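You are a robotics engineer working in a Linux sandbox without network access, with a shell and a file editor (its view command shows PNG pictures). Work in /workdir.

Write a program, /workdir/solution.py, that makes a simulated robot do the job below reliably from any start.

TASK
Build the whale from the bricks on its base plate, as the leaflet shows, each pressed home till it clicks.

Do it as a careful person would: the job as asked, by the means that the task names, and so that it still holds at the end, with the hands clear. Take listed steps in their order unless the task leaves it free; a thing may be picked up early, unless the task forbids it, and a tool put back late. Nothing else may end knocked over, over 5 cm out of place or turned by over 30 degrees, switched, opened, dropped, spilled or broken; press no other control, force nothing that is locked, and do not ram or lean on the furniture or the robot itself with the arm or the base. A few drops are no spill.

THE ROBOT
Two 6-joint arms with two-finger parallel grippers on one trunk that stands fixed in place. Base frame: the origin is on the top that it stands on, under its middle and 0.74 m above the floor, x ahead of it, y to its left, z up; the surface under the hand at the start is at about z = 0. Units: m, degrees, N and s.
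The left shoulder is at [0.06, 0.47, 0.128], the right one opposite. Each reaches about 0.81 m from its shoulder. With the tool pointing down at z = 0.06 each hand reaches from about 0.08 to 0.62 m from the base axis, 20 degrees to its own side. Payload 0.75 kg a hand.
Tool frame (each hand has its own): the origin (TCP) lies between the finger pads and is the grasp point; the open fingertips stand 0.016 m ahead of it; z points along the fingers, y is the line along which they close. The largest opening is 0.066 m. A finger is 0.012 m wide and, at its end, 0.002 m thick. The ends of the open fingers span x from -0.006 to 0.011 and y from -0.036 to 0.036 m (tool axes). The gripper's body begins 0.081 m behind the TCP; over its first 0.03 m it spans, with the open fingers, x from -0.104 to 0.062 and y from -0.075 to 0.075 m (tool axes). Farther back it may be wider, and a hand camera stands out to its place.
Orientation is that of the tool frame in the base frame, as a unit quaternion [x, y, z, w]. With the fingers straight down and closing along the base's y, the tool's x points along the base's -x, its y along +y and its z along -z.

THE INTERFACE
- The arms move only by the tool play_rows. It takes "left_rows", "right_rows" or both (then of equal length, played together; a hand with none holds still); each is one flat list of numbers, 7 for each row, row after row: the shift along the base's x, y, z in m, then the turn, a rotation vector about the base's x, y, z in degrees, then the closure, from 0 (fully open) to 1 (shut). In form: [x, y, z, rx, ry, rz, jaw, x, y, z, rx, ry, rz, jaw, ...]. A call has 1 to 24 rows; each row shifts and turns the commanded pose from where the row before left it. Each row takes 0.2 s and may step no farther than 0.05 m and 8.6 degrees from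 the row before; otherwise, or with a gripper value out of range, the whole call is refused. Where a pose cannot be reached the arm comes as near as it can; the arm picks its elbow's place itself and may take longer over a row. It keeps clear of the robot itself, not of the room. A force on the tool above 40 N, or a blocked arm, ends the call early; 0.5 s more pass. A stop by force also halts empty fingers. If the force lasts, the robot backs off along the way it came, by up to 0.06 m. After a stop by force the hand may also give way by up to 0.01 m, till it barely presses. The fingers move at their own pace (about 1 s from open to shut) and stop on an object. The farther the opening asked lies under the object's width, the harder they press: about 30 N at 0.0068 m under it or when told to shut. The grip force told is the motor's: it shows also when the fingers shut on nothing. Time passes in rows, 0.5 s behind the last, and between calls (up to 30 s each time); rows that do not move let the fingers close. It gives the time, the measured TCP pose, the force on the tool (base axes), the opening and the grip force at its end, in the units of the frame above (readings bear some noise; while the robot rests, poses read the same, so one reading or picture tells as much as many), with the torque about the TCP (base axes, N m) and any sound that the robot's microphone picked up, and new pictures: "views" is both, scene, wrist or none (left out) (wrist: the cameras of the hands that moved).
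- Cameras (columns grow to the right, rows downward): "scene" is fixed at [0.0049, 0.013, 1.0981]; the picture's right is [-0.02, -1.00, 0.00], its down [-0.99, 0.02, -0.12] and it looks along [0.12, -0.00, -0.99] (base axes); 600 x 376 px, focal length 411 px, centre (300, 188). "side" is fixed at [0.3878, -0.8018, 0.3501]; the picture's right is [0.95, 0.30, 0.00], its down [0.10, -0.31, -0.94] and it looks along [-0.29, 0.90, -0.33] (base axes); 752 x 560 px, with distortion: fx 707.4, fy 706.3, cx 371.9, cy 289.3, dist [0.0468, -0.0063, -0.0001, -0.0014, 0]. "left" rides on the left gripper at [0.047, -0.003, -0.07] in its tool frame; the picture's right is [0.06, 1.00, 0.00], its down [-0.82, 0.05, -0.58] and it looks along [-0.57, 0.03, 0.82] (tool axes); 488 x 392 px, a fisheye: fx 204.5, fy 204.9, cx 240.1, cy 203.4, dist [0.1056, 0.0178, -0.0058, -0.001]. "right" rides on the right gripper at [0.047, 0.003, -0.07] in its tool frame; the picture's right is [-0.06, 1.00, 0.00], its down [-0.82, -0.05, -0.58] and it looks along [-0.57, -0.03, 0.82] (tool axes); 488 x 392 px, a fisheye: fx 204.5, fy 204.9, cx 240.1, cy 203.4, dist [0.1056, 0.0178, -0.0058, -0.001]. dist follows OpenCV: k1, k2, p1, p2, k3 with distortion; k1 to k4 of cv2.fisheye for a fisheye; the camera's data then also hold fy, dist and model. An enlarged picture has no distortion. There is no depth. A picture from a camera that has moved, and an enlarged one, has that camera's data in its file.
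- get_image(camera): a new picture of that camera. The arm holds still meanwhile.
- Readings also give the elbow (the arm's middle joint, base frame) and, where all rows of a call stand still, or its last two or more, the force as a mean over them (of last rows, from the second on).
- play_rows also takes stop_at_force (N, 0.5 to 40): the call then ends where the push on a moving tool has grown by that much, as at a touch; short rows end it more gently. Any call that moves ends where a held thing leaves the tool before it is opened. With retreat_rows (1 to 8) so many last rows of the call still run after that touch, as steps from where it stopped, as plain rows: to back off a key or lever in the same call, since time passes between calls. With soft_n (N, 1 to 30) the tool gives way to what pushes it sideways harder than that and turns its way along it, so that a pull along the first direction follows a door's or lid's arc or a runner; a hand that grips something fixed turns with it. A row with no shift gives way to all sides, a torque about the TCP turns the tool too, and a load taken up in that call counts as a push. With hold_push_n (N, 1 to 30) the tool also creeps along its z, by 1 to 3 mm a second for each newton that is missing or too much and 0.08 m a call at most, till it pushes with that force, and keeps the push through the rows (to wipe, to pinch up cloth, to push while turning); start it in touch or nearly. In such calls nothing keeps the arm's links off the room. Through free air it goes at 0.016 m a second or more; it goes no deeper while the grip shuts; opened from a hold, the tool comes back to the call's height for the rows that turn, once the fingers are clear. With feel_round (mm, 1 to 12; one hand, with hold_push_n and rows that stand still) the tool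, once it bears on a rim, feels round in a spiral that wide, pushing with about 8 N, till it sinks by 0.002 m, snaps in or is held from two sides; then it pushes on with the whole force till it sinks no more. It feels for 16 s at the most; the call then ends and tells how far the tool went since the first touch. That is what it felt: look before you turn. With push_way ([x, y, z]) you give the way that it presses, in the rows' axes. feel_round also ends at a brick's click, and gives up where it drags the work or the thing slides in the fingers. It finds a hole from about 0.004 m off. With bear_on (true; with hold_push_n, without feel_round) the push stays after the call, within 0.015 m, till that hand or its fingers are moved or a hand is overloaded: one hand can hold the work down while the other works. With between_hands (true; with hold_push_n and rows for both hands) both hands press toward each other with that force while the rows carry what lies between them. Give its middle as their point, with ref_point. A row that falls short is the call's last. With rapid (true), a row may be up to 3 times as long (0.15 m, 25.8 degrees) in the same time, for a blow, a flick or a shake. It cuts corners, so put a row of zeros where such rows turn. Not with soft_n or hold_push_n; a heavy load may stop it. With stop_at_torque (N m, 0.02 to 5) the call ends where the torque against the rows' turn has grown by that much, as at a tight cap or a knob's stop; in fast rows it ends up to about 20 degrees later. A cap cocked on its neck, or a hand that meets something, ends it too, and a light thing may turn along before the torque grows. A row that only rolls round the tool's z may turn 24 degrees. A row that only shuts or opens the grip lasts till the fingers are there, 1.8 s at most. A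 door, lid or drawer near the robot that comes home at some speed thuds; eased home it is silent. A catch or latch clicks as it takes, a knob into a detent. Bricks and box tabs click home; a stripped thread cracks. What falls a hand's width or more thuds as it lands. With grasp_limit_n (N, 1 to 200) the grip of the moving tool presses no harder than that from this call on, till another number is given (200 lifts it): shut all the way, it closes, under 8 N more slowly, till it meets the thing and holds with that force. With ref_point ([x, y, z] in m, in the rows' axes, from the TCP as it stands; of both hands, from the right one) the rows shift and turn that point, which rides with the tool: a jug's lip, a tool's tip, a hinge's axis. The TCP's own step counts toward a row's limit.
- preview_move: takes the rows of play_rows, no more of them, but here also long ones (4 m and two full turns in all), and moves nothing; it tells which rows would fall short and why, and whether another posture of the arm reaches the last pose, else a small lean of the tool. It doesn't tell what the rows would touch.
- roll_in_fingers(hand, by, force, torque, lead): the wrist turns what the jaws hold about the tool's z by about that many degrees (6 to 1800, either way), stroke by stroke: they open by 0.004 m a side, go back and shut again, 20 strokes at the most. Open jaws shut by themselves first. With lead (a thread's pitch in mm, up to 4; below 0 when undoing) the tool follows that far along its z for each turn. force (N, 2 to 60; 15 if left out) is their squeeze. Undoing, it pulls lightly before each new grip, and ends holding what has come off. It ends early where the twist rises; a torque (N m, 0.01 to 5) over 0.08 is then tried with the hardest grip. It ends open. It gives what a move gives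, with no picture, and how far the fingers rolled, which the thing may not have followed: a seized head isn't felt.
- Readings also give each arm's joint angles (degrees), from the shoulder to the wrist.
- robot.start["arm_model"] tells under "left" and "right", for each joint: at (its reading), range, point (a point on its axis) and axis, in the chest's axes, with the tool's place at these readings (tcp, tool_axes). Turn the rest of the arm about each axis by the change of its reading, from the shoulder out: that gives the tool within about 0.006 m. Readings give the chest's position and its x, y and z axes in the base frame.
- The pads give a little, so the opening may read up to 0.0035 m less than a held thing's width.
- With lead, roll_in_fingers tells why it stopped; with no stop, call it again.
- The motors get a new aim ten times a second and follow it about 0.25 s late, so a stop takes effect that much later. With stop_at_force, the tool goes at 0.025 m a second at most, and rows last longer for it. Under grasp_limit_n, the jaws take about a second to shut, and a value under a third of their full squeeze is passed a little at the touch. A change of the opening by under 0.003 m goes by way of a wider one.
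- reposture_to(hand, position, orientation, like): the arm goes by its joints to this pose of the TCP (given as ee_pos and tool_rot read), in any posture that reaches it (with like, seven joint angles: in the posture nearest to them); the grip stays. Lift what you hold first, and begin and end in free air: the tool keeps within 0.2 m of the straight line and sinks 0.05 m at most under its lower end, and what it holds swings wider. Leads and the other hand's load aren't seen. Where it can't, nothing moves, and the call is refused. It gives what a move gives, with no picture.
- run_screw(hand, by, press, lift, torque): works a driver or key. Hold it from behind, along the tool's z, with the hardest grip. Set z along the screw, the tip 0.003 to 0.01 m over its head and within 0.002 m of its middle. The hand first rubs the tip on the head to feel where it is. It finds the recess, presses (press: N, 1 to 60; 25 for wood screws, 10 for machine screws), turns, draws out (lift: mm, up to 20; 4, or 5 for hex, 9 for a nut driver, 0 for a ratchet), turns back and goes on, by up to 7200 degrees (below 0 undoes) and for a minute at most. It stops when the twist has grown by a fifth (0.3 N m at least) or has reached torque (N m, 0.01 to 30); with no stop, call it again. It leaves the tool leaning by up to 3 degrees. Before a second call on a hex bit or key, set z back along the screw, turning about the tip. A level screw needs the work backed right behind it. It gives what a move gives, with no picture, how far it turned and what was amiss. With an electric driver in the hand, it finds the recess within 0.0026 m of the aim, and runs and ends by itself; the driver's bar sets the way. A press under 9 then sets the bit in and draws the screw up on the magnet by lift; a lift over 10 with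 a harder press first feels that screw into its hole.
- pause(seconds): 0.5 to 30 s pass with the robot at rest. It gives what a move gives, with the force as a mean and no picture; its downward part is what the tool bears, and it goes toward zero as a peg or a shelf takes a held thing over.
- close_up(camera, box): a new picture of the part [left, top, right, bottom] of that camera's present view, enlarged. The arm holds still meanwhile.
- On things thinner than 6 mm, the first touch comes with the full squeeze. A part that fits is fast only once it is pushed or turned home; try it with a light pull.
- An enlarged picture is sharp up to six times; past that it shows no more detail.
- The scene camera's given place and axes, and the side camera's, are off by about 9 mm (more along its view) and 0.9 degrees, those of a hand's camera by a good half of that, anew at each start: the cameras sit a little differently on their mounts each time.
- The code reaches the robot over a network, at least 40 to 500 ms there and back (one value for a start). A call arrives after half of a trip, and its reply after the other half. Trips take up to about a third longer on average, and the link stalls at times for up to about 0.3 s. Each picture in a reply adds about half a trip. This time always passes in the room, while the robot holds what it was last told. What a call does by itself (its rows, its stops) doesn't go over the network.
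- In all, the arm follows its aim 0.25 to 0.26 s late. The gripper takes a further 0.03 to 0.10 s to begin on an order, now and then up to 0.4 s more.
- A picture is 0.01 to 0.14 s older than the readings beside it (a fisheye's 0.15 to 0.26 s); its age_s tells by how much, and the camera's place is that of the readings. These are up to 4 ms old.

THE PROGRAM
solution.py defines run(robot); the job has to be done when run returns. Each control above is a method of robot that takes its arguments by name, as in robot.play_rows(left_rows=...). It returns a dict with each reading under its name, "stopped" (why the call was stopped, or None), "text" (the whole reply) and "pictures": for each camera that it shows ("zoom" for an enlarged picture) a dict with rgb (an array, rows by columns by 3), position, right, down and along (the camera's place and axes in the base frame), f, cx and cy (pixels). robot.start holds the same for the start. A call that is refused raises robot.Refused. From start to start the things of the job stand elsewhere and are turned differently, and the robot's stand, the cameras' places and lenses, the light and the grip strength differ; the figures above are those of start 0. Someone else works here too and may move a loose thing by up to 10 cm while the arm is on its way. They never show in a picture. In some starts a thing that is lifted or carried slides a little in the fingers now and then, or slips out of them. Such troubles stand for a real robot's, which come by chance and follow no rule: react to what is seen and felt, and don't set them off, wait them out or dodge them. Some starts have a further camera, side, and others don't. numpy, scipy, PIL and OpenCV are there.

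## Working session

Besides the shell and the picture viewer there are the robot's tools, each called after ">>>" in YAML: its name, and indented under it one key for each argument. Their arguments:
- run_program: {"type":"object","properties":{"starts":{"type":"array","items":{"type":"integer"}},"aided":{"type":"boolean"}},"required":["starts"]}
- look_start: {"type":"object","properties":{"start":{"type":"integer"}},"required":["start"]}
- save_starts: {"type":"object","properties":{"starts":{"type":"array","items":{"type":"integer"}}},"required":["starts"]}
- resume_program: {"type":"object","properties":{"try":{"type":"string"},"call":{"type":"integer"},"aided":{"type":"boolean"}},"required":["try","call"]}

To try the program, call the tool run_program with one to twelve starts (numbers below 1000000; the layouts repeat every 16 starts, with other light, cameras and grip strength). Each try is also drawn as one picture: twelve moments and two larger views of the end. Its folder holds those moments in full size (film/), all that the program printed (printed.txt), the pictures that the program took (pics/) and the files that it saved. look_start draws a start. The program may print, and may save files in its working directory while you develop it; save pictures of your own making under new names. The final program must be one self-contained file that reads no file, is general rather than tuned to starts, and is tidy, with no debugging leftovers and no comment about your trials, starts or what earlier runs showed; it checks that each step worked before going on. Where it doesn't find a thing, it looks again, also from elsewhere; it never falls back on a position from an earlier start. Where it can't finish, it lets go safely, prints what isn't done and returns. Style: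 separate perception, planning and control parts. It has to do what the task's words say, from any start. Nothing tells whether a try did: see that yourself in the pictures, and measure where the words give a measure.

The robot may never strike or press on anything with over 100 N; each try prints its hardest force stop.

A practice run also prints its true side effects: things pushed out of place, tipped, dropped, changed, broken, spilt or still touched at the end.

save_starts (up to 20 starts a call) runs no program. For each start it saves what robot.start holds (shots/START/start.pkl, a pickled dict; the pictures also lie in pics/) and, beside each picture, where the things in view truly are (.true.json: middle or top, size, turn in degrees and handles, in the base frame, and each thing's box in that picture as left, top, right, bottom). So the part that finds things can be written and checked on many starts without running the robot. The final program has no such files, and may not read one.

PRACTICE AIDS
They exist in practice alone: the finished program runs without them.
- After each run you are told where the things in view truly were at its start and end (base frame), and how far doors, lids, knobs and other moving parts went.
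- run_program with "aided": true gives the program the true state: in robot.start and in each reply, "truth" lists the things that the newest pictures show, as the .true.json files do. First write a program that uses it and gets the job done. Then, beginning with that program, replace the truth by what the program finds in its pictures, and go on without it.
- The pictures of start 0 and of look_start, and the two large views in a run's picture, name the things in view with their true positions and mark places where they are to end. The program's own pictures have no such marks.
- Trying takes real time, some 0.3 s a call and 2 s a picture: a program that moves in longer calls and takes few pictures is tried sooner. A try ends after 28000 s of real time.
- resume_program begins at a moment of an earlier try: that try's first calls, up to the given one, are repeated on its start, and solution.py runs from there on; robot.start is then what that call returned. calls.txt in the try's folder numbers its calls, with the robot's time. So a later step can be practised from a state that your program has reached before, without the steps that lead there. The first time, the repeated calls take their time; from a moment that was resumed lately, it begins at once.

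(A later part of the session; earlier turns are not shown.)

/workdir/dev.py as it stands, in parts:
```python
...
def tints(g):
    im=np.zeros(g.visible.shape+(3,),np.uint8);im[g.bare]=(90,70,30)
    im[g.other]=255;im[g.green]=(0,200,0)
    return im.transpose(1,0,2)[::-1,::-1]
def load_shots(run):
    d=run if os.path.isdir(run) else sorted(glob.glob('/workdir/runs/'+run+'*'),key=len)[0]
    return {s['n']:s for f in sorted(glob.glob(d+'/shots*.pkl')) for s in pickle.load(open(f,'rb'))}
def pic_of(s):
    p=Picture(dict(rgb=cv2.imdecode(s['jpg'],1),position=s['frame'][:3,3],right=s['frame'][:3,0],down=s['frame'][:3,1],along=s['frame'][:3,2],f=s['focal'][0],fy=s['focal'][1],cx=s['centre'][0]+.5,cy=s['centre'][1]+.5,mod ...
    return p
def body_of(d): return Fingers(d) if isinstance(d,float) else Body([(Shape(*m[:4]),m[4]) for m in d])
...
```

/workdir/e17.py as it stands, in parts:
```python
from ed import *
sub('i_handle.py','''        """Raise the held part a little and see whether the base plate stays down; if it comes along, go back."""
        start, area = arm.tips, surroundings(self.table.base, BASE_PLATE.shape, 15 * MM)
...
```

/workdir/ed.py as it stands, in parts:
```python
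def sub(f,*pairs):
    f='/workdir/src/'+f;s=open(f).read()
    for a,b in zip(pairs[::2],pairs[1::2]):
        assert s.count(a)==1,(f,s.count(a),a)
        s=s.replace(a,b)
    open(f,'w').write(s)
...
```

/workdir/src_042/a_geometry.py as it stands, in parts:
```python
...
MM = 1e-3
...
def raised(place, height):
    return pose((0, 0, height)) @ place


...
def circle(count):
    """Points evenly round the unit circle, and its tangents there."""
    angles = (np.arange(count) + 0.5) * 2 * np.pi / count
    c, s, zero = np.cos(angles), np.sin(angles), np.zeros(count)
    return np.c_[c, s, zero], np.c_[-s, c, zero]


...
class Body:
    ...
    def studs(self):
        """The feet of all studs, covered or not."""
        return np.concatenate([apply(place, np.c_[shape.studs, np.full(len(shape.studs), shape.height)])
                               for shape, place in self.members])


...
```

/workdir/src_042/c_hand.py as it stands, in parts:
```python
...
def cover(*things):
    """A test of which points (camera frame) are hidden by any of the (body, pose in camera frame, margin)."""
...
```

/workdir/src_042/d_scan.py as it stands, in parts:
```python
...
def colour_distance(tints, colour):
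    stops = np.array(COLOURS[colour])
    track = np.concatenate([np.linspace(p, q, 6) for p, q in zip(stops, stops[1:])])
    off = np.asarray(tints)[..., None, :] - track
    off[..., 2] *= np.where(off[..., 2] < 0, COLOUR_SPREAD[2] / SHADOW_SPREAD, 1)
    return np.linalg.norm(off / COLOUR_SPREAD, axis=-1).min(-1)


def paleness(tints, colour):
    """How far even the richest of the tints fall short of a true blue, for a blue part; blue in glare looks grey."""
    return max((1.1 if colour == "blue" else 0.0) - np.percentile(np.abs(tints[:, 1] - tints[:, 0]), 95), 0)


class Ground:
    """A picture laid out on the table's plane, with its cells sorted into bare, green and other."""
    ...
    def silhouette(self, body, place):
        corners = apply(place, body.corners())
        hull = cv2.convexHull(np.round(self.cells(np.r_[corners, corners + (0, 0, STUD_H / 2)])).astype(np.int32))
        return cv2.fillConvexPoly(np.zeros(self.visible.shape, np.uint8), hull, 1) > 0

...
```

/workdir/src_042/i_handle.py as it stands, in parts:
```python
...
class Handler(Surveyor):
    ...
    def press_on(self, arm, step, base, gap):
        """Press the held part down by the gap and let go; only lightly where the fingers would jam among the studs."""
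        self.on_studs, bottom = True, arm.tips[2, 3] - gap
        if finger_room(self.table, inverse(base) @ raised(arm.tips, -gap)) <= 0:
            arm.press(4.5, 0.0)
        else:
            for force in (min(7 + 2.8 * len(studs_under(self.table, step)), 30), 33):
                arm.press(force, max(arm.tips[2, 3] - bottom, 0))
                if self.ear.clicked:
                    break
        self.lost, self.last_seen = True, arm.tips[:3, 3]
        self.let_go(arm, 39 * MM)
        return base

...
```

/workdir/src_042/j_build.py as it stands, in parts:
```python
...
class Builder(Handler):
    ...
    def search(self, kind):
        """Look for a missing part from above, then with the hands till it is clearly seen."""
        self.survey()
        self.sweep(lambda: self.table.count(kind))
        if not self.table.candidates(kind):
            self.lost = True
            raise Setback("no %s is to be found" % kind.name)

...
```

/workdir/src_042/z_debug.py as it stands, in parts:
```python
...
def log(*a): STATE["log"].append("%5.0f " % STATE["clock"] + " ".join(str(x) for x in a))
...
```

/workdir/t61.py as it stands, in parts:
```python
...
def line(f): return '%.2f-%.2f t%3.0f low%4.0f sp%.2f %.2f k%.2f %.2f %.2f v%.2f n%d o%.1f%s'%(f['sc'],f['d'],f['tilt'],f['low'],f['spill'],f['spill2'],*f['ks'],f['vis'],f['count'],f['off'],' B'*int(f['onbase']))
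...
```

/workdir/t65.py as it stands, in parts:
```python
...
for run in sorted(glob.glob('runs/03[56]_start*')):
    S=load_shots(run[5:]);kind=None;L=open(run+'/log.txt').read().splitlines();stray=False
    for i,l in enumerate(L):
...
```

```bash
cd /workdir; python3 vs.py 480 3 042_start139:36,38,41,42,43,44; grep -n "^def \|^class \|    def " src/d_scan.py src/e_table.py | cut -c1-140
```

```text
src/d_scan.py:27:def colour_distance(tints, colour):
src/d_scan.py:35:def paleness(tints, colour):
src/d_scan.py:40:class Ground:
src/d_scan.py:45:    def __init__(self, picture, hidden=None, area=WORK_AREA):
src/d_scan.py:74:    def around(self, patch, margin=40):
src/d_scan.py:83:    def cells(self, points):
src/d_scan.py:89:    def at(self, mask, points):
src/d_scan.py:95:    def shows_bare(self, point):
src/d_scan.py:101:    def shows_all(self, patch):
src/d_scan.py:104:    def silhouette(self, body, place):
src/d_scan.py:109:    def patches(self, mask):
src/d_scan.py:117:    def coloured(self, patch, colour):
src/d_scan.py:123:    def middle(self, patch, height):
src/d_scan.py:129:def fit_standing(picture, body, place, level, reach, yaws, hidden=None, cell=0.8 * MM):
src/d_scan.py:140:def fit_near(picture, kind, guesses, hidden, steady=False):
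src/d_scan.py:145:    def merit(fit):
src/d_scan.py:162:def fit_awry(picture, kind, guess, hidden):
src/d_scan.py:176:def overhead_picture(robot, zoom=4):
src/d_scan.py:194:def find_board(picture):
src/d_scan.py:204:def floor_at(board, point):
src/d_scan.py:209:def behind(board, point):
src/d_scan.py:215:def fit_rim(picture, board, hidden):
src/d_scan.py:237:def green_match(ground, body, place):
src/d_scan.py:244:def fit_to_green(ground, body, place, hidden):
src/d_scan.py:250:    def not_green(points):
src/d_scan.py:253:    def match(at):
src/d_scan.py:256:    def apart(one, other):
src/d_scan.py:283:def find_assembly(ground, body, last, hidden=None):
src/d_scan.py:298:def grown(mask, cells):
src/d_scan.py:302:class Sighting:
src/d_scan.py:307:    def __init__(self, middle, tint, guesses):
src/d_scan.py:314:    def distance(self, point):
src/d_scan.py:317:    def doubt(self, kind):
src/d_scan.py:326:def try_kind(ground, patch, kind, place, reach, board, hidden):
src/d_scan.py:347:def identify(ground, patch, board, hidden):
src/d_scan.py:354:    def place_in(cells, shape):
src/d_scan.py:373:def find_parts(ground, board, hidden=None, wanted=lambda point, whole: True):
src/d_scan.py:394:def spots_of(ground, kind, floor):
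src/d_scan.py:411:def attitudes(shape, tilt):
src/d_scan.py:421:def colour_doubt(ground, colour, outline):
src/d_scan.py:431:def spill(ground, colour, outline, left_out):
src/d_scan.py:437:def find_stray(ground, kind, middles, covers, whale, board):
src/d_scan.py:449:    def doubts(fit):
src/e_table.py:7:class Table:
src/e_table.py:15:    def __init__(self):
src/e_table.py:21:    def assembly(self):
src/e_table.py:24:    def standing(self, place):
src/e_table.py:28:    def parts_near(self, point, distance):
src/e_table.py:31:    def candidates(self, kind):
src/e_table.py:35:    def unclear(self, kind):
src/e_table.py:40:    def count(self, kind):
src/e_table.py:44:    def obscurity(self, point):
src/e_table.py:48:    def has_turned_up(self, kind, before):
src/e_table.py:52:    def see_from_above(self, picture):
src/e_table.py:76:    def see_base(self, picture, covers, least=WEAK_FIT):
src/e_table.py:83:    def track_base(self, picture, base, covers):
src/e_table.py:98:    def shows_base_down(self, picture, base, covers):
src/e_table.py:106:    def see_part(self, picture, covers, kind, place, flat):
src/e_table.py:114:    def see_seated(self, picture, covers, step, base, height):
src/e_table.py:120:    def see_from_hand(self, picture, covers, middle, radius):
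src/e_table.py:127:        def wanted(point, whole):
src/e_table.py:138:    def see_stray(self, picture, covers, kind, middle):
src/e_table.py:161:    def correct_overview(self, error):
src/e_table.py:168:    def _update(self, ground, sightings):
src/e_table.py:179:    def forget(self, *parts):
src/e_table.py:182:    def note(self, kind, place):
```

View /workdir/v/l.png

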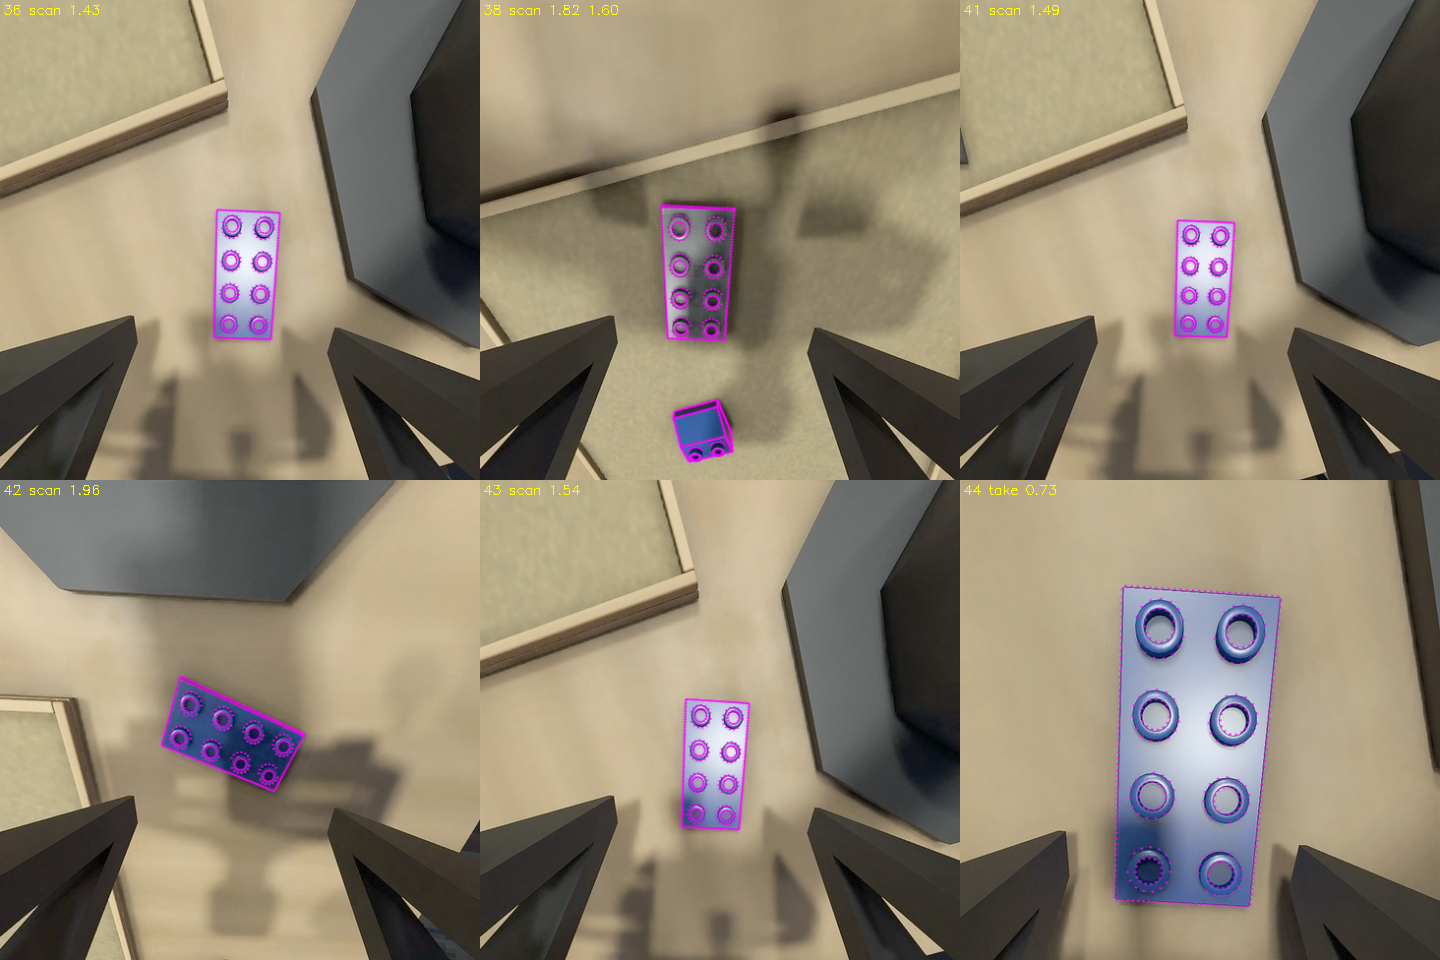

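```bash
cd /workdir; sed -n 5,72p src/d_scan.py; sed -n 109,127p src/d_scan.py; sed -n 298,392p src/d_scan.py; sed -n 7,75p src/e_table.py; sed -n 120,137p src/e_table.py; sed -n 161,184p src/e_table.py
```

```text
# =============================================================================

WORK_AREA = np.array([[-0.1, -0.56], [0.56, 0.66]])
GROUND_LEVEL = 15 * MM
LEAST_PATCH = 300 * MM ** 2
ARM_FEET, FOOT_RADIUS = np.array([(0.06, 0.47), (0.06, -0.47)]), 0.102

# The least score of a fit. The better a thing's place is known beforehand, the less of it has to show.
FAIR_FIT, WEAK_FIT, FAINT_FIT = 0.42, 0.35, 0.3

# Colours as log(red/green), log(blue/green) and log brightness, each relative to the wood and the board.
# Every colour runs from how it looks in shade to how it looks in glare.
COLOURS = {
    "white": [(-0.15, 0.25, 0.15), (-0.13, 0.25, 0.7)],
    "grey": [(-0.2, 0.3, -0.5), (-0.2, 0.3, -0.1), (-0.17, 0.3, 0.1)],
    "red": [(1.3, 0.25, -0.9), (0.65, 0.25, -0.3), (0.1, 0.22, 0.4)],
    "blue": [(-1.3, 1.2, -1.3), (-0.7, 1.0, -0.6), (-0.4, 0.8, -0.25), (-0.25, 0.48, 0.1)],
    "light blue": [(-0.8, 0.65, -0.3), (-0.5, 0.5, 0.1), (-0.32, 0.4, 0.45)],
}
COLOUR_SPREAD, SHADOW_SPREAD = np.array([0.1, 0.1, 0.25]), 0.65


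def colour_distance(tints, colour):
    stops = np.array(COLOURS[colour])
    track = np.concatenate([np.linspace(p, q, 6) for p, q in zip(stops, stops[1:])])
    off = np.asarray(tints)[..., None, :] - track
    off[..., 2] *= np.where(off[..., 2] < 0, COLOUR_SPREAD[2] / SHADOW_SPREAD, 1)
    return np.linalg.norm(off / COLOUR_SPREAD, axis=-1).min(-1)


def paleness(tints, colour):
    """How far even the richest of the tints fall short of a true blue, for a blue part; blue in glare looks grey."""
    return max((1.1 if colour == "blue" else 0.0) - np.percentile(np.abs(tints[:, 1] - tints[:, 0]), 95), 0)


class Ground:
    """A picture laid out on the table's plane, with its cells sorted into bare, green and other."""

    CELL = 1.25 * MM

    def __init__(self, picture, hidden=None, area=WORK_AREA):
        self.picture, self.eye = picture, picture.frame[:3, 3]
        x, y = (np.arange(low, high, self.CELL) for low, high in np.transpose(area))
        self.points = np.dstack([*np.meshgrid(x, y), np.full((len(y), len(x)), GROUND_LEVEL)])
        seen = apply(inverse(picture.frame), self.points)
        pixels = picture.project(seen)
        self.visible = np.pad((picture.contains(pixels) & (seen[..., 2] > 0))[3:-3, 3:-3], 3)
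        if hidden is not None:
            coarse = self.visible[::3, ::3].copy()
            coarse[coarse] = ~hidden(seen[::3, ::3][coarse])
            self.visible &= np.repeat(np.repeat(coarse, 3, 0), 3, 1)[:len(y), :len(x)]
        tone = np.log(cv2.GaussianBlur(sample(picture.rgb, pixels).astype(np.float32), (0, 0), 1.0) + 6)
        tints = np.dstack([tone[..., 0] - tone[..., 1], tone[..., 2] - tone[..., 1], tone.mean(2)])
        tan = self.visible & (np.abs(tints[..., 0] - 0.22) < 0.25) & (np.abs(tints[..., 1] + 0.42) < 0.28)
        self.tints = tints - (np.median(tints[tan], 0) if tan.any() else (0.13, -0.3, 4.7))
        red, blue, light = np.moveaxis(self.tints, 2, 0)
        self.green = self.visible & (red < -0.17) & (blue < -0.1)
        cool = blue - 0.5 * red
        shadows = self.visible & ~self.green & (light < -0.25) & (cool < 0.3)
        if shadows.sum() > 300:
            cool = cool + np.clip(np.median(cool[shadows] / -light[shadows]), 0, 0.3) * np.clip(light, -0.8, 0)
        self.close = close = self.eye[2] < 0.6
        on_foot = np.linalg.norm(self.points[..., None, :2] - ARM_FEET, axis=3).min(2) < FOOT_RADIUS
        neutral = (cool > (0.18 if close else 0.15)) & ~on_foot
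        self.other = self.visible & ((neutral & (light > (-1.7 if close else -0.7)))
                                     | (blue - red > 0.95) | ((red > 0.2) & (blue > 0.08)))
        self.glare = (light > 0.15) & (cool > -0.5)
        self.bare = self.visible & ~self.other & ~neutral & (light > (-1.7 if close else -1.2))
    def patches(self, mask):
        """The connected pieces of a mask, without specks and threads."""
        mask = (mask & self.visible).astype(np.uint8)
        mask = cv2.morphologyEx(mask, cv2.MORPH_CLOSE, np.ones((3, 3), np.uint8))
        mask = cv2.morphologyEx(mask, cv2.MORPH_OPEN, np.ones((7, 7), np.uint8))
        count, labels, stats, _ = cv2.connectedComponentsWithStats(mask)
        return [labels == k for k in range(1, count) if stats[k, cv2.CC_STAT_AREA] * self.CELL ** 2 > LEAST_PATCH]

    def coloured(self, patch, colour):
        """The cells of the patch that have that colour."""
        cells = patch.copy()
        cells[patch] = colour_distance(self.tints[patch], colour) < 3
        return cells

    def middle(self, patch, height):
        """The point at that height which is seen in the middle of the patch."""
        ray = self.points[patch].mean(0) - self.eye
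        return self.eye + ray * (height - self.eye[2]) / ray[2]

def grown(mask, cells):
    return cv2.dilate(mask.astype(np.uint8), np.ones((2 * cells + 1,) * 2, np.uint8)) > 0


class Sighting:
    """A loose part as it was seen: for each kind that it may be, a score and a pose."""

    SURE, CLEAR = 1.1, 1.45

    def __init__(self, middle, tint, guesses):
        self.tint, self.guesses = tint, guesses
        self.kind = max(guesses, key=lambda kind: guesses[kind][0], default=None)
        self.score, self.pose = guesses[self.kind] if guesses else (0.0, pose(middle))
        self.known = self.score > self.SURE
        self.whole, self.inspected = True, False

    def distance(self, point):
        return np.linalg.norm(self.pose[:2, 3] - point[:2])

    def doubt(self, kind):
        """How unlikely it is that this is a part of the given kind."""
        if self.inspected:
            return 0.0 if self.known and self.kind is kind else np.inf
        if self.known and self.whole:
            return self.score - self.guesses.get(kind, (0.0,))[0]
        return 0.15 + 0.1 * colour_distance(self.tint, kind.colour)


def try_kind(ground, patch, kind, place, reach, board, hidden):
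    """Fit one kind of part to a patch. The score sums how well edges, silhouette, studs, colour and height agree."""
    shape = kind.shape
    yaws = np.arange(0, shape.symmetry - 1e-3, min(12 * DEG, 3.5 * MM / shape.half[0]))
    cell = (0.9 if ground.close else 1.2) * MM
    fit = fit_standing(ground.picture, kind.body, place, shape.height, reach, yaws, hidden, cell)
    place = ground.picture.frame @ fit.pose
    outline = ground.silhouette(kind.body, place) & ground.visible
    both = outline & patch
    if not both.any():
        return 0.0, place
    overlap = 0.7 * both.sum() / patch.sum() + 0.3 - 1.5 * (outline & ~grown(patch, 1)).sum() / outline.sum()
    studs = 0.08 * len(shape.studs) * (fit.kind_scores[1] - 0.35)
    tints = ground.tints[both]
    richness = tints[:, 1] - tints[:, 0] if "blue" in kind.colour else np.ones(len(tints))
    off_colour = colour_distance(np.median(tints[richness >= np.percentile(richness, 60)], 0), kind.colour)
    off_height = (place[2, 3] - floor_at(board, place[:3, 3])) / (2 * MM + 0.02 * np.linalg.norm(fit.pose[:3, 3]))
    doubts = 0.03 * min(off_colour, 4) ** 2 + paleness(tints, kind.colour) + 0.08 * min(abs(off_height), 3) ** 2
    return fit.score + overlap + studs - doubts, place


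def identify(ground, patch, board, hidden):
    """Try the kinds that are as large as the patch; if none fits well, smaller ones, for parts may touch."""
    floor = floor_at(board, ground.middle(patch, GROUND_LEVEL))
    coloured = {colour: ground.coloured(patch, colour) for colour in COLOURS}
    rounds = ((0.62, 1.45, True), (1.15, 6, False)) if ground.shows_all(patch) else ((0.4, 6, False),)
    guesses = {}

    def place_in(cells, shape):
        return pose(np.r_[ground.middle(cells, floor + 0.6 * shape.height)[:2], floor])

    for least, most, alone in rounds:
        for kind in LOOSE_KINDS:
            size = max(ground.silhouette(kind.body, place_in(patch, kind.shape)).sum(), 1)
            if least <= patch.sum() / size < most and coloured[kind.colour].sum() > 0.4 * min(least, 1) * size:
                cells, reach = (patch, 8 * MM) if alone else (coloured[kind.colour], 35 * MM)
                guess = try_kind(ground, patch, kind, place_in(cells, kind.shape), reach, board, hidden)
                guesses[kind] = max(guess, guesses.get(kind, guess), key=lambda item: item[0])
        if any(score > Sighting.CLEAR for score, _ in guesses.values()):
            break
    sighting = Sighting(ground.middle(patch, GROUND_LEVEL), np.median(ground.tints[patch], 0), guesses)
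    if sighting.known:
        patch = patch & grown(ground.silhouette(sighting.kind.body, sighting.pose), 13)
    sighting.whole = ground.shows_all(patch)
    return sighting


def find_parts(ground, board, hidden=None, wanted=lambda point, whole: True):
    """Sightings of the loose parts in the picture; a patch that fits no kind counts only if it lies by itself."""
    sightings = []
    patches = [ground.around(patch) for patch in ground.patches(ground.other)]
    while patches:
        piece, patch = patches.pop()
        middle = piece.middle(patch, GROUND_LEVEL)
        border = grown(patch, 6) & ~grown(patch, 2) & piece.visible
        apart = piece.bare[border].sum() / max(border.sum(), 1)
        area = patch.sum() * piece.CELL ** 2
        if area > 0.009 or behind(board, middle) or apart < 0.55 or not wanted(middle, piece.shows_all(patch)):
            continue
        sighting = identify(piece, patch, board, hidden)
        if sighting.known:
            taken = grown(piece.silhouette(sighting.kind.body, sighting.pose), 4)
            patches += [(piece, rest) for rest in piece.patches(patch & ~taken)]
        if sighting.known or (apart > 0.9 and area < 0.005 and sighting.whole):
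            sightings.append(sighting)
    return sightings

class Table:
    """What is known of the table: the board, the base plate with the steps done on it, and the loose parts.

    `obscure` are the points at which the overhead camera shows neither bare ground nor a known thing.
    """

    SAME_PLACE = 22 * MM

    def __init__(self):
        self.board = self.base = self.obscure = None
        self.built, self.loose = [], []
        self.scene_shift = np.eye(4)

    @property
    def assembly(self):
        return Body([(BASE_PLATE.shape, np.eye(4))] + [(step.kind.shape, step.seat) for step in self.built])

    def standing(self, place):
        """The pose of a thing that stands flat on whatever is under that place."""
        return upright(place, floor_at(self.board, place[:3, 3]))

    def parts_near(self, point, distance):
        return [part for part in self.loose if part.distance(point) < distance]

    def candidates(self, kind):
        """The loose parts that may be of that kind, the likeliest first."""
        return sorted((part for part in self.loose if part.doubt(kind) < 0.7), key=lambda part: part.doubt(kind))

    def unclear(self, kind):
        """The loose things that have the colour of that kind, but aren't clearly any part lying flat."""
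        return [part for part in self.loose
                if part.score < Sighting.CLEAR and colour_distance(part.tint, kind.colour) < 4]

    def count(self, kind):
        """How many loose parts are clearly of that kind."""
        return sum(part.kind is kind and part.score > Sighting.CLEAR for part in self.loose)

    def obscurity(self, point):
        """How much of the ground round that point is obscure."""
        return (np.linalg.norm((self.obscure - point)[:, :2], axis=1) < 0.1).sum()

    def has_turned_up(self, kind, before):
        """Whether more parts of that kind are known than `before`, and all that the leaflet still asks for."""
        return self.count(kind) >= max(before + 1, sum(step.kind is kind for step in LEAFLET[len(self.built):]))

    def see_from_above(self, picture):
        """Take stock from the overhead picture."""
        picture.frame = self.scene_shift @ picture.frame
        board, score = find_board(picture)
        if score < FAIR_FIT:
            return
        self.board = upright(board, 0.0)
        fit = find_assembly(Ground(picture), self.assembly, self.base)
        covers, known = [(MAST, inverse(picture.frame), 6 * MM)], []
        if fit.score > FAIR_FIT:
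            if self.base is None or not alike(picture.frame @ fit.pose, self.base, 10 * MM):
                self.base = self.standing(picture.frame @ fit.pose)
            covers.append((self.assembly, fit.pose, 3 * MM))
            known.append((self.assembly, self.base))
        hidden = cover(*covers)
        ground = Ground(picture, hidden)
        self._update(ground, find_parts(ground, self.board, hidden))
        obscure = ~ground.bare
        for body, place in known + [(part.kind.body, part.pose) for part in self.loose if part.known]:
            obscure &= ~grown(ground.silhouette(body, place), 8)
        self.obscure = ground.points[obscure]
        shot("scene", picture, (self.assembly, fit), *[(p.kind.body, Fit(inverse(picture.frame) @ p.pose, p.score)) for p in self.loose if p.kind], board=self.board, built=len(self.built))  #DBG
        log("scene board %.2f %s base %.2f %s" % (score, show(self.board), fit.score, show(self.base)), self.loose)  #DBG

    def see_from_hand(self, picture, covers, middle, radius):
        """Take stock of what a hand camera shows round `middle`. Returns the sightings, nearest first."""
        hidden = cover(*covers, (self.assembly, inverse(picture.frame) @ self.base, 4 * MM))
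        ground = Ground(picture, hidden, [middle[:2] - radius - 0.06, middle[:2] + radius + 0.06])
        log("rim", show(difference(fit_rim(picture, self.board, hidden), self.board)))  #DBG
        self.board = fit_rim(picture, self.board, hidden)

        def wanted(point, whole):
            away = np.linalg.norm((point - middle)[:2])
            return away < (radius if whole or not self.parts_near(point, 45 * MM) else 45 * MM)

        sightings = find_parts(ground, self.board, hidden, wanted)
        sightings.sort(key=lambda part: part.distance(middle))
        self._update(ground, sightings)
        shot("scan", picture, *[(p.kind.body, Fit(inverse(picture.frame) @ p.pose, p.score)) for p in sightings if p.kind], covers=[(_desc(b), p, m) for b, p, m in covers], base=self.base, board=self.board, built=len(self.built), middle=middle, radius=radius)  #DBG
        log("scan", sightings)  #DBG
        return sightings

    def correct_overview(self, error):
        """The overhead camera sits a little off its given place: shift all that it has shown and will show."""
        shift = pose(np.r_[error[:2], 0])
        self.board, self.scene_shift = shift @ self.board, shift @ self.scene_shift
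        for part in self.loose:
            part.pose = shift @ part.pose

    def _update(self, ground, sightings):
        """Strike out parts that are seen to be gone; a sighting replaces what was known of its place, if better."""
        self.loose = [part for part in self.loose if not ground.shows_bare(part.pose[:3, 3] + (0, 0, PLATE_H))]
        for sighting in sightings:
            same = self.parts_near(sighting.pose[:3, 3], self.SAME_PLACE if sighting.whole else 45 * MM)
            sure = [part.kind for part in same if part.inspected and part.score > Sighting.CLEAR]
            sighting.inspected = sighting.kind in sure
            if (sighting.whole or not same) and (ground.close or not sure):
                self.forget(*same)
                self.loose.append(sighting)

    def forget(self, *parts):
        self.loose = [part for part in self.loose if part not in parts]

    def note(self, kind, place):
        """A part of that kind has been put down there; with no kind, something unknown has been felt there."""
        self.loose.insert(0, Sighting(place[:3, 3], np.zeros(3), {} if kind is None else {kind: (2.0, place)}))
```

```bash
cd /workdir; cat dev.py | head -60; cat t70.py | head -50
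```

```text
import glob,pickle,time,os
import numpy as np
np.set_printoptions(linewidth=220,suppress=True,precision=2)
for f in sorted(glob.glob('/workdir/src/[a-z]_*.py')): exec(compile(open(f).read(),f,'exec'),globals())
def shape_of(n):
    if 'base' in n: return Shape(10,6,PLATE_H)
    h=PLATE_H if 'plate' in n else BRICK_H
    if 'round' in n: return Shape(2,2,h,'round')
    if 'slop' in n: return Shape(2,2,h,'slope')
    return Shape(6 if 'six' in n else 4 if 'four' in n else 3 if 'three' in n else 2,2,h)
def draw(pic,items,s=1,gamma=0.7):
    im=cv2.resize(((pic.rgb/255.)**gamma*255).astype(np.uint8),None,fx=s,fy=s,interpolation=cv2.INTER_CUBIC)
    for body,T,hid in items:
        P,_,k=visible_edges(pic,body,T,hid,1.2*MM)
        for p in (pic.project(apply(T,P))+.5)*s-.5: cv2.circle(im,tuple(np.round(p*16).astype(int)),8,(255,0,255),-1,cv2.LINE_AA,4)
    return im
def sheet(ims,cols,name='v/l.png',size=None):
    if size: ims=[cv2.resize(i,(size,size),interpolation=cv2.INTER_AREA) for i in ims]
    h=max(i.shape[0] for i in ims);w=max(i.shape[1] for i in ims)
    ims=[np.pad(i,((0,h-i.shape[0]),(0,w-i.shape[1]),(0,0))) for i in ims]
    while len(ims)%cols: ims.append(ims[0]*0)
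    cv2.imwrite(name,np.vstack([np.hstack(ims[i:i+cols]) for i in range(0,len(ims),cols)])[:,:,::-1])
def last(n=1): return sorted(glob.glob('/workdir/runs/*'),key=os.path.getmtime)[-n]
def mosaic(L):
    d=dict(L['scene']);z=4
    im=cv2.resize(d['rgb'],None,fx=z,fy=z,interpolation=cv2.INTER_CUBIC)
    for b,t in L['tiles']: im[b[1]*z:b[3]*z,b[0]*z:b[2]*z]=t['rgb']
    d.update(rgb=im,f=d['f']*z,cx=d['cx']*z,cy=d['cy']*z)
    return Picture(d)
def mosaic(L):
    d=dict(L['scene']);z=4
    im=cv2.resize(d['rgb'],None,fx=z,fy=z,interpolation=cv2.INTER_CUBIC)
    for b,t in L['tiles']:
        part=im[b[1]*z:b[3]*z,b[0]*z:b[2]*z]
        part[:]=np.clip(t['rgb']*(part.mean((0,1))/t['rgb'].mean((0,1))),0,255)
    d.update(rgb=im,f=d['f']*z,cx=d['cx']*z,cy=d['cy']*z)
    return Picture(d)
def kind_of(n):
    s=shape_of(n)
    for k in LOOSE_KINDS+[BASE_PLATE]:
        if (k.shape.columns,k.shape.height,k.shape.form)==(s.columns,s.height,s.form) and (k.name.split()[0]==n.split()[0] or 'base' in n): return k
def tints(g):
    im=np.zeros(g.visible.shape+(3,),np.uint8);im[g.bare]=(90,70,30)
    im[g.other]=255;im[g.green]=(0,200,0)
    return im.transpose(1,0,2)[::-1,::-1]
def load_shots(run):
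    d=run if os.path.isdir(run) else sorted(glob.glob('/workdir/runs/'+run+'*'),key=len)[0]
    return {s['n']:s for f in sorted(glob.glob(d+'/shots*.pkl')) for s in pickle.load(open(f,'rb'))}
def pic_of(s):
    p=Picture(dict(rgb=cv2.imdecode(s['jpg'],1),position=s['frame'][:3,3],right=s['frame'][:3,0],down=s['frame'][:3,1],along=s['frame'][:3,2],f=s['focal'][0],fy=s['focal'][1],cx=s['centre'][0]+.5,cy=s['centre'][1]+.5,model=s['model'],dist=s['dist']))
    return p
def body_of(d): return Fingers(d) if isinstance(d,float) else Body([(Shape(*m[:4]),m[4]) for m in d])
def render(s,size=None,overlay=True):
    p=pic_of(s);im=draw(p,[(body_of(b),T,None) for _,b,T,_ in s['items']] if overlay else [])
    if size: im=cv2.resize(im,(size,size*im.shape[0]//im.shape[1]),interpolation=cv2.INTER_AREA)
    cv2.putText(im,'%d %s '%(s['n'],s['tag'])+' '.join('%.2f'%i[3] for i in s['items']),(3,14),0,.45,(255,255,0),1)
    return im
from t11 import *
import sys
if sys.argv[1]=='v':
  for k in (0,3,5,11):
    tb,Rs=truth_table(k);P=Planner(tb,Rs);V=[]
    for rnd in range(2):
        out=[]
        for s in (1,-1):
            for x,y in Surveyor.LOOKOUTS:
                t=time.time();r,T=P.viewpoint(np.array([x,s*y,0]),.13,V);V.append(apply(T,CAMERA_FROM_TIPS));out.append('LR'[Rs.index(r)]+'%.0f,%.0f/%.0f'%(*(T[:2,3]/MM),hand_yaw(T)/DEG))
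        print(k,' '.join(out),'%.2fs'%(time.time()-t))
else:
  for r in sys.argv[1:]:
    S=load_shots(r);sh=S[0];p=pic_of(sh);tb=Table();tb.see_from_above(p)
    L=sorted([np.array([x,s*y,0]) for s in (1,-1) for x,y in Surveyor.LOOKOUTS],key=tb.obscurity,reverse=True)
    print(r,sum(q.known for q in tb.loose),[(int(l[0]*100),int(l[1]*100),int(tb.obscurity(l))) for l in L[:6]],[q for q in tb.loose if not q.known],flush=True)
```

```bash
cd /workdir; cat > t71.py <<'E'
from dev import *
import sys,re
out=[]
runs=[d for d in sorted(glob.glob('runs/0[2-4]*')) if int(d[5:8])>=28 and os.path.exists(d+'/log.txt')]
for d in runs[int(sys.argv[1])::2]:
    L=open(d+'/log.txt').read().splitlines();S=load_shots(d)
    for i,l in enumerate(L[:-1]):
        m=re.search(r'#(\d+) (scan|scene)',l)
        if not m or '2x4' not in L[i+1] or int(m.group(1)) not in S: continue
        s=S[int(m.group(1))];names=[x for x in re.findall(r'[\[ ](~?(?:white|grey|blue|red|light)[a-z0-9 ]*?) -?\d\.\d\d',L[i+1][L[i+1].index('['):])]
        items=[it for it in s['items'] if it[0]==m.group(2)][m.group(2)=='scene':]
        if len(names)!=len(items): continue
        p=pic_of(s);e=s['extra']
        if m.group(2)=='scan':
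            if 'middle' not in e: continue
            hid=cover(*[(body_of(b),T,mg) for b,T,mg in e['covers'][:1]]);g=Ground(p,hid,[e['middle'][:2]-e['radius']-.06,e['middle'][:2]+e['radius']+.06])
        elif s['n']==0: g=Ground(p)
        else: continue
        for nm,(_,b,T,sc) in zip(names,items):
            if '2x4' not in nm or nm[0]=='~' or sc<1.1: continue
            o=g.silhouette(body_of(b),p.frame@T)&g.visible&g.other
            if o.sum()>50: out.append((d[5:],s['n'],m.group(2),nm,sc,g.tints[o].astype(np.float16)))
pickle.dump(out,open('t71_%s.pkl'%sys.argv[1],'wb'));print(len(out))
E
export OMP_NUM_THREADS=1; time (python3 t71.py 0 & python3 t71.py 1; wait)
```

```text
569
555
real	0m20.034s
user	0m34.369s
sys	0m2.585s
```

```bash
cd /workdir; cat > t72.py <<'E'
import pickle,numpy as np
D=pickle.load(open('t71_0.pkl','rb'))+pickle.load(open('t71_1.pkl','rb'))
for tag in('scan','scene'):
  for nm in sorted({d[3] for d in D}):
    R=[]
    for d in D:
        if d[2]!=tag or d[3]!=nm: continue
        t=d[5].astype(float);r=t[:,1]-t[:,0];b=t[:,2]>-0.3
        R.append((np.percentile(r,95),np.median(t[:,2]),np.median(r),np.percentile(r[b],95) if b.mean()>.5 else np.nan,d[0]+':%d'%d[1],d[4]))
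    a=np.array([r[:4] for r in R]);q=[0,2,50,98,100]
    print(tag,nm,len(R),'p95',np.percentile(a[:,0],q).round(2),'light',np.percentile(a[:,1],q).round(2),'brightp95',np.nanpercentile(a[:,3],q).round(2),np.isfinite(a[:,3]).sum())
    R=[r for r in R if np.isfinite(r[3])]
    R.sort(key=lambda r:r[3],reverse='blue' not in nm)
    print('    ',['%s %.2f/%.2f/%.2f/%.2f s%.2f'%(r[4].replace('start',''),*r[:4],r[5]) for r in R[:7]])
E
python3 t72.py 2>/dev/null
```

```text
scan blue 2x4 brick 171 p95 [1.03 1.39 1.82 2.12 2.15] light [-1.31 -1.29 -0.78 -0.19 -0.06] brightp95 [0.85 0.86 1.19 1.21 1.21] 14
     ['035_5:91 1.03/-0.17/0.69/0.85 s1.42', '035_1:93 1.66/-0.20/0.75/0.88 s1.35', '042_147:31 1.65/-0.12/0.80/1.02 s1.66', '036_26:44 1.18/-0.06/0.83/1.03 s1.61', '028_69:65 1.41/-0.20/0.98/1.18 s1.81', '028_69:95 1.39/-0.19/0.97/1.18 s1.82', '028_69:136 1.41/-0.20/0.97/1.19 s1.82']
scan blue 2x4 plate 245 p95 [1.03 1.18 1.84 2.09 2.15] light [-1.63 -1.44 -0.85 -0.05  0.13] brightp95 [0.82 0.86 1.16 1.43 1.45] 22
     ['036_24:34 1.71/-0.24/0.72/0.82 s1.13', '041_139:45 1.03/0.13/0.63/0.92 s1.43', '042_139:43 1.16/0.11/0.65/0.92 s1.54', '037_91:108 1.16/0.09/0.66/0.96 s1.56', '035_2:103 1.13/0.09/0.76/1.01 s1.82', '041_131:9 1.15/-0.02/0.85/1.08 s1.73', '037_3:10 1.20/-0.20/0.88/1.09 s1.31']
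scan grey 2x4 plate 165 p95 [0.42 0.46 0.54 1.02 1.58] light [-1.11 -0.98 -0.49  0.14  0.28] brightp95 [0.42 0.45 0.48 0.92 0.92] 49
     ['037_3:11 1.58/0.05/0.71/0.92 s1.12', '041_139:42 1.02/0.14/0.64/0.92 s1.42', '042_139:40 1.02/0.13/0.63/0.91 s1.44', '042_139:41 1.02/0.17/0.63/0.91 s1.49', '042_139:36 1.03/0.14/0.63/0.90 s1.43', '031_3:12 1.34/0.06/0.69/0.89 s1.13', '037_4:59 0.93/-0.01/0.64/0.77 s1.14']
scan white 2x4 brick 166 p95 [0.36 0.37 0.45 0.56 0.66] light [-0.62 -0.5  -0.08  0.37  0.44] brightp95 [0.36 0.37 0.44 0.54 0.56] 133
     ['042_131:9 0.56/-0.09/0.46/0.56 s1.98', '041_131:11 0.56/-0.09/0.46/0.56 s2.00', '029_80:11 0.57/-0.25/0.45/0.54 s1.98', '029_80:7 0.63/-0.26/0.47/0.54 s1.92', '031_14:17 0.54/-0.14/0.45/0.54 s1.97', '037_3:15 0.53/0.23/0.37/0.53 s2.12', '033_112:12 0.54/-0.16/0.43/0.53 s1.85']
scene blue 2x4 brick 82 p95 [0.94 0.94 1.5  1.95 2.09] light [-0.83 -0.71 -0.49 -0.02 -0.  ] brightp95 [0.94 0.94 1.08 1.21 1.21] 13
     ['031_2:0 0.94/-0.02/0.80/0.94 s1.41', '036_2:0 0.94/-0.02/0.80/0.94 s1.41', '035_2:0 0.94/-0.02/0.80/0.94 s1.41', '029_63:0 0.97/-0.02/0.80/0.96 s1.43', '028_73:0 0.99/-0.00/0.82/0.98 s1.27', '041_132:0 1.03/-0.02/0.83/1.02 s1.49', '037_91:0 1.10/-0.11/0.89/1.08 s1.61']
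scene blue 2x4 plate 90 p95 [1.   1.03 1.73 2.11 2.18] light [-1.06 -1.06 -0.59 -0.08 -0.04] brightp95 [0.99 0.99 1.1  1.17 1.17] 9
     ['028_79:0 1.00/-0.09/0.82/0.99 s1.53', '029_79:0 1.00/-0.09/0.82/0.99 s1.53', '042_143:0 1.04/-0.04/0.89/1.03 s1.43', '033_111:0 1.10/-0.09/0.94/1.08 s1.46', '042_148:0 1.14/-0.08/0.94/1.10 s1.66', '033_112:0 1.20/-0.18/0.97/1.11 s1.46', '035_4:0 1.27/-0.22/1.05/1.17 s1.79']
scene grey 2x4 plate 121 p95 [0.36 0.38 0.5  0.87 0.89] light [-0.22 -0.21 -0.08  0.46  0.48] brightp95 [0.36 0.38 0.5  0.87 0.89] 121
     ['042_131:0 0.89/0.11/0.70/0.89 s1.60', '041_131:0 0.88/0.11/0.70/0.88 s1.60', '028_64:0 0.88/0.04/0.71/0.88 s1.48', '029_58:0 0.86/0.11/0.69/0.86 s1.30', '029_53:0 0.85/0.04/0.75/0.85 s1.35', '029_80:0 0.84/0.14/0.65/0.84 s1.40', '036_26:0 0.80/0.10/0.69/0.80 s1.52']
scene white 2x4 brick 84 p95 [0.37 0.37 0.4  0.43 0.45] light [0.13 0.29 0.36 0.57 0.59] brightp95 [0.37 0.37 0.4  0.43 0.45] 84
     ['042_147:0 0.45/0.43/0.44/0.45 s1.88', '042_146:0 0.43/0.53/0.42/0.43 s1.94', '041_140:0 0.42/0.34/0.40/0.42 s1.88', '029_71:0 0.42/0.28/0.40/0.42 s1.72', '033_113:0 0.42/0.51/0.41/0.42 s1.92', '042_148:0 0.42/0.33/0.40/0.42 s1.93', '042_145:0 0.42/0.46/0.41/0.42 s1.81']
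```

```bash
cd /workdir; cat > t73.py <<'E'
import pickle,numpy as np,cv2
D=pickle.load(open('t71_0.pkl','rb'))+pickle.load(open('t71_1.pkl','rb'))
ims=[]
for tag in('scan','scene'):
  for feat in (0,1):
    im=np.full((420,600,3),255,np.uint8)
    for y in np.arange(0,2.1,.2): cv2.line(im,(0,int(410-y*200)),(600,int(410-y*200)),(225,)*3);cv2.putText(im,'%.1f'%y,(0,int(410-y*200)),0,.35,(0,0,0))
    for x in np.arange(-1.5,.7,.5): cv2.line(im,(int(420+x*250),0),(int(420+x*250),420),(225,)*3);cv2.putText(im,'%.1f'%x,(int(420+x*250),415),0,.35,(0,0,0))
    for d in D:
        if d[2]!=tag: continue
        t=d[5].astype(float);r=t[:,1]-t[:,0]
        if feat==0: x,y=np.median(t[:,2]),np.median(r)
        else: m=np.median(t[r>=np.percentile(r,60)],0);x,y=m[2],m[1]-m[0]
        cv2.circle(im,(int(420+x*250),int(410-y*200)),2,(255,0,0) if 'blue' in d[3] else (0,0,255) if 'grey' in d[3] else (0,170,0),-1)
    cv2.putText(im,tag+[' median',' top40'][feat],(400,15),0,.5,(0,0,0));ims.append(im)
cv2.imwrite('v/l.png',np.vstack([np.hstack(ims[:2]),np.hstack(ims[2:])]))
E
python3 t73.py
```

```text
(no output)
```

View /workdir/v/l.png

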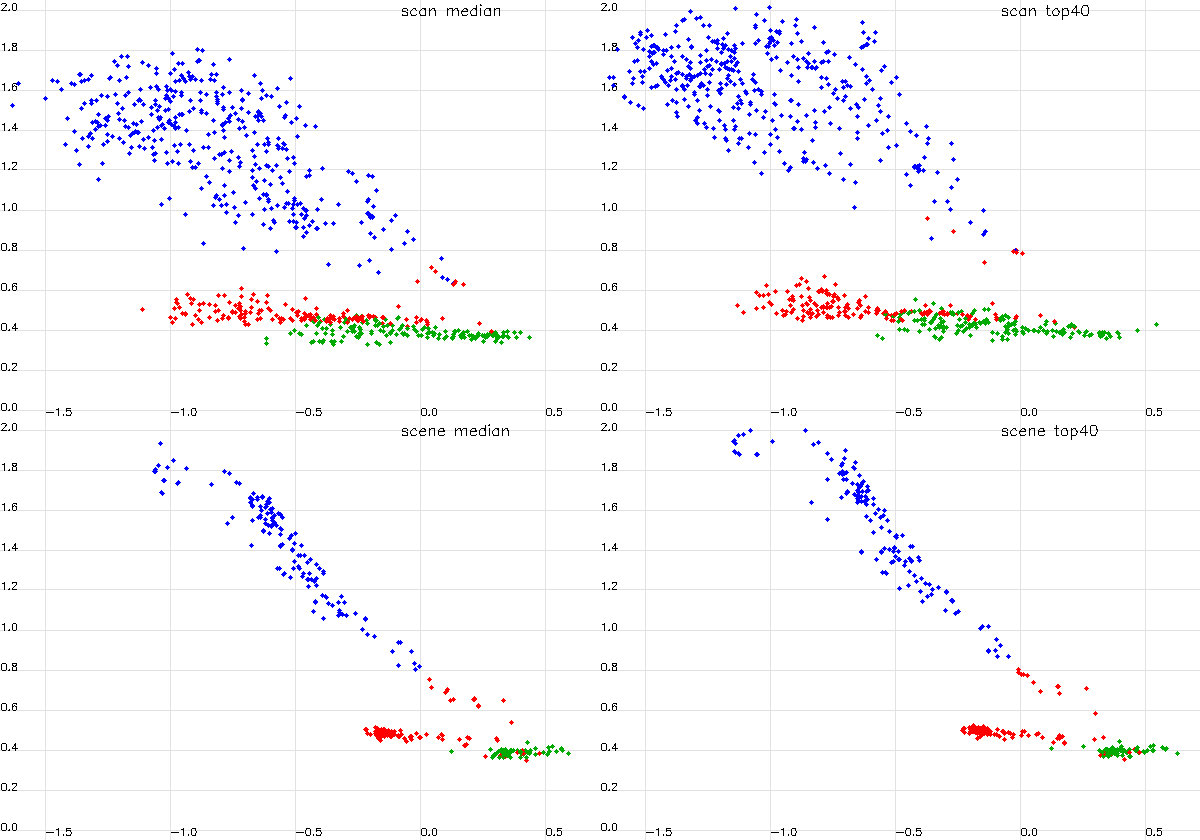

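```bash
cd /workdir; cat > e20.py <<'E'
from ed import *
sub('d_scan.py','''    """How far even the richest of the tints fall short of a true blue, for a blue part; blue in glare looks grey."""
    return max((1.1 if colour == "blue" else 0.0) - np.percentile(np.abs(tints[:, 1] - tints[:, 0]), 95), 0)
''','''    """For a blue part, how far even the richest tints fall short of blue; the more it glares, the paler it may be."""
    least = np.interp(np.median(tints[:, 2]), (-0.3, 0.35), (1.1, 0.7)) if colour == "blue" else 0.0
    return max(least - np.percentile(np.abs(tints[:, 1] - tints[:, 0]), 95), 0)
''','''richness = tints[:, 1] - tints[:, 0] if "blue" in kind.colour else np.ones(len(tints))''',
'''richness = np.ones(len(tints)) if kind.colour == "red" else tints[:, 1] - tints[:, 0]''')
sub('i_handle.py','''only lightly where the fingers would jam among the studs."""''','''only lightly where the fingers might jam among the studs."""''',
'''raised(arm.tips, -gap)) <= 0:''','''raised(arm.tips, -gap)) < 1.5 * MM:''')
E
python3 e20.py; grep -n -B1 -A9 "^def colour_doubt" src/d_scan.py; cat > t74.py <<'E'
from dev import *
D=pickle.load(open('t71_0.pkl','rb'))+pickle.load(open('t71_1.pkl','rb'))
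def doubt(t,c,new):
    r=t[:,1]-t[:,0] if new or 'blue' in c else np.ones(len(t))
    off=colour_distance(np.median(t[r>=np.percentile(r,60)],0),c)
    p=paleness(t,c) if new else max((1.1 if c=='blue' else 0)-np.percentile(np.abs(t[:,1]-t[:,0]),95),0)
    return .03*min(off,4)**2+p
import collections
M=collections.defaultdict(list)
for d in D:
    t=d[5].astype(float);tw='grey' if 'plate' in d[3] else 'white';c=d[3].split()[0]
    o,n=[doubt(t,tw,k)-doubt(t,'blue',k) for k in (0,1)]
    if (o>0)!=(n>0) or abs(n)<.15: print(d[0],d[1],d[2],d[3],'%.2f'%d[4],'blue margin %.2f -> %.2f'%(o,n))
    else: M[d[2],d[3]].append((abs(o),abs(n),doubt(t,c,1)-doubt(t,c,0)))
for k,v in M.items(): v=np.array(v);print(k,'min margin',v[:,:2].min(0),'own doubt change',v[:,2].min().round(2),v[:,2].max().round(2))
E
python3 t74.py
```

```text
421-
422:def colour_doubt(ground, colour, outline):
423-    """What speaks against a part with that outline: bare ground or a wrong colour in it."""
424-    inside = outline & ground.visible
425-    if not inside.any():
426-        return 1.0
427-    tints = ground.tints[inside]
428-    return (0.5 * max(0.7 - ground.other[inside].mean(), 0) + paleness(tints, colour)
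429-            + 0.1 * max(colour_distance(np.median(tints, 0), colour) - 2, 0))
430-
431-
028_start64 0 scene grey 2x4 plate 1.48 blue margin -0.11 -> 0.17
029_start53 0 scene grey 2x4 plate 1.35 blue margin -0.10 -> 0.16
029_start80 0 scene grey 2x4 plate 1.40 blue margin -0.19 -> 0.13
031_start16 0 scene grey 2x4 plate 1.69 blue margin -0.24 -> 0.12
033_start116 0 scene grey 2x4 plate 1.52 blue margin -0.27 -> 0.11
036_start26 0 scene grey 2x4 plate 1.52 blue margin -0.22 -> 0.07
041_start131 0 scene grey 2x4 plate 1.70 blue margin -0.30 -> 0.07
041_start131 0 scene grey 2x4 plate 1.60 blue margin -0.12 -> 0.17
041_start139 42 scan grey 2x4 plate 1.42 blue margin -0.02 -> 0.18
041_start139 45 scan blue 2x4 plate 1.43 blue margin -0.01 -> 0.18
042_start131 0 scene grey 2x4 plate 1.70 blue margin -0.30 -> 0.07
042_start131 0 scene grey 2x4 plate 1.60 blue margin -0.11 -> 0.17
028_start79 0 scene grey 2x4 plate 1.49 blue margin -0.29 -> -0.00
029_start58 0 scene grey 2x4 plate 1.30 blue margin -0.16 -> 0.15
029_start79 0 scene grey 2x4 plate 1.49 blue margin -0.29 -> -0.00
035_start16 0 scene grey 2x4 plate 1.69 blue margin -0.24 -> 0.12
037_start16 0 scene grey 2x4 plate 1.69 blue margin -0.24 -> 0.12
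037_start4 59 scan grey 2x4 plate 1.14 blue margin -0.12 -> 0.12
041_start138 0 scene grey 2x4 plate 1.80 blue margin -0.46 -> -0.06
042_start139 36 scan grey 2x4 plate 1.43 blue margin -0.02 -> 0.17
042_start139 40 scan grey 2x4 plate 1.44 blue margin -0.03 -> 0.18
042_start139 41 scan grey 2x4 plate 1.49 blue margin -0.03 -> 0.17
('scene', 'grey 2x4 plate') min margin [0.65 0.38] own doubt change -0.0 0.01
('scene', 'blue 2x4 brick') min margin [0.14 0.39] own doubt change -0.16 0.0
('scan', 'white 2x4 brick') min margin [0.5  0.32] own doubt change -0.02 0.05
('scan', 'blue 2x4 brick') min margin [0.08 0.37] own doubt change -0.07 0.0
('scan', 'blue 2x4 plate') min margin [0.05 0.27] own doubt change 0.0 0.0
('scan', 'grey 2x4 plate') min margin [0.11 0.33] own doubt change -0.01 0.3
('scene', 'blue 2x4 plate') min margin [0.11 0.3 ] own doubt change -0.1 0.0
('scene', 'white 2x4 brick') min margin [0.82 0.42] own doubt change -0.0 0.0
```

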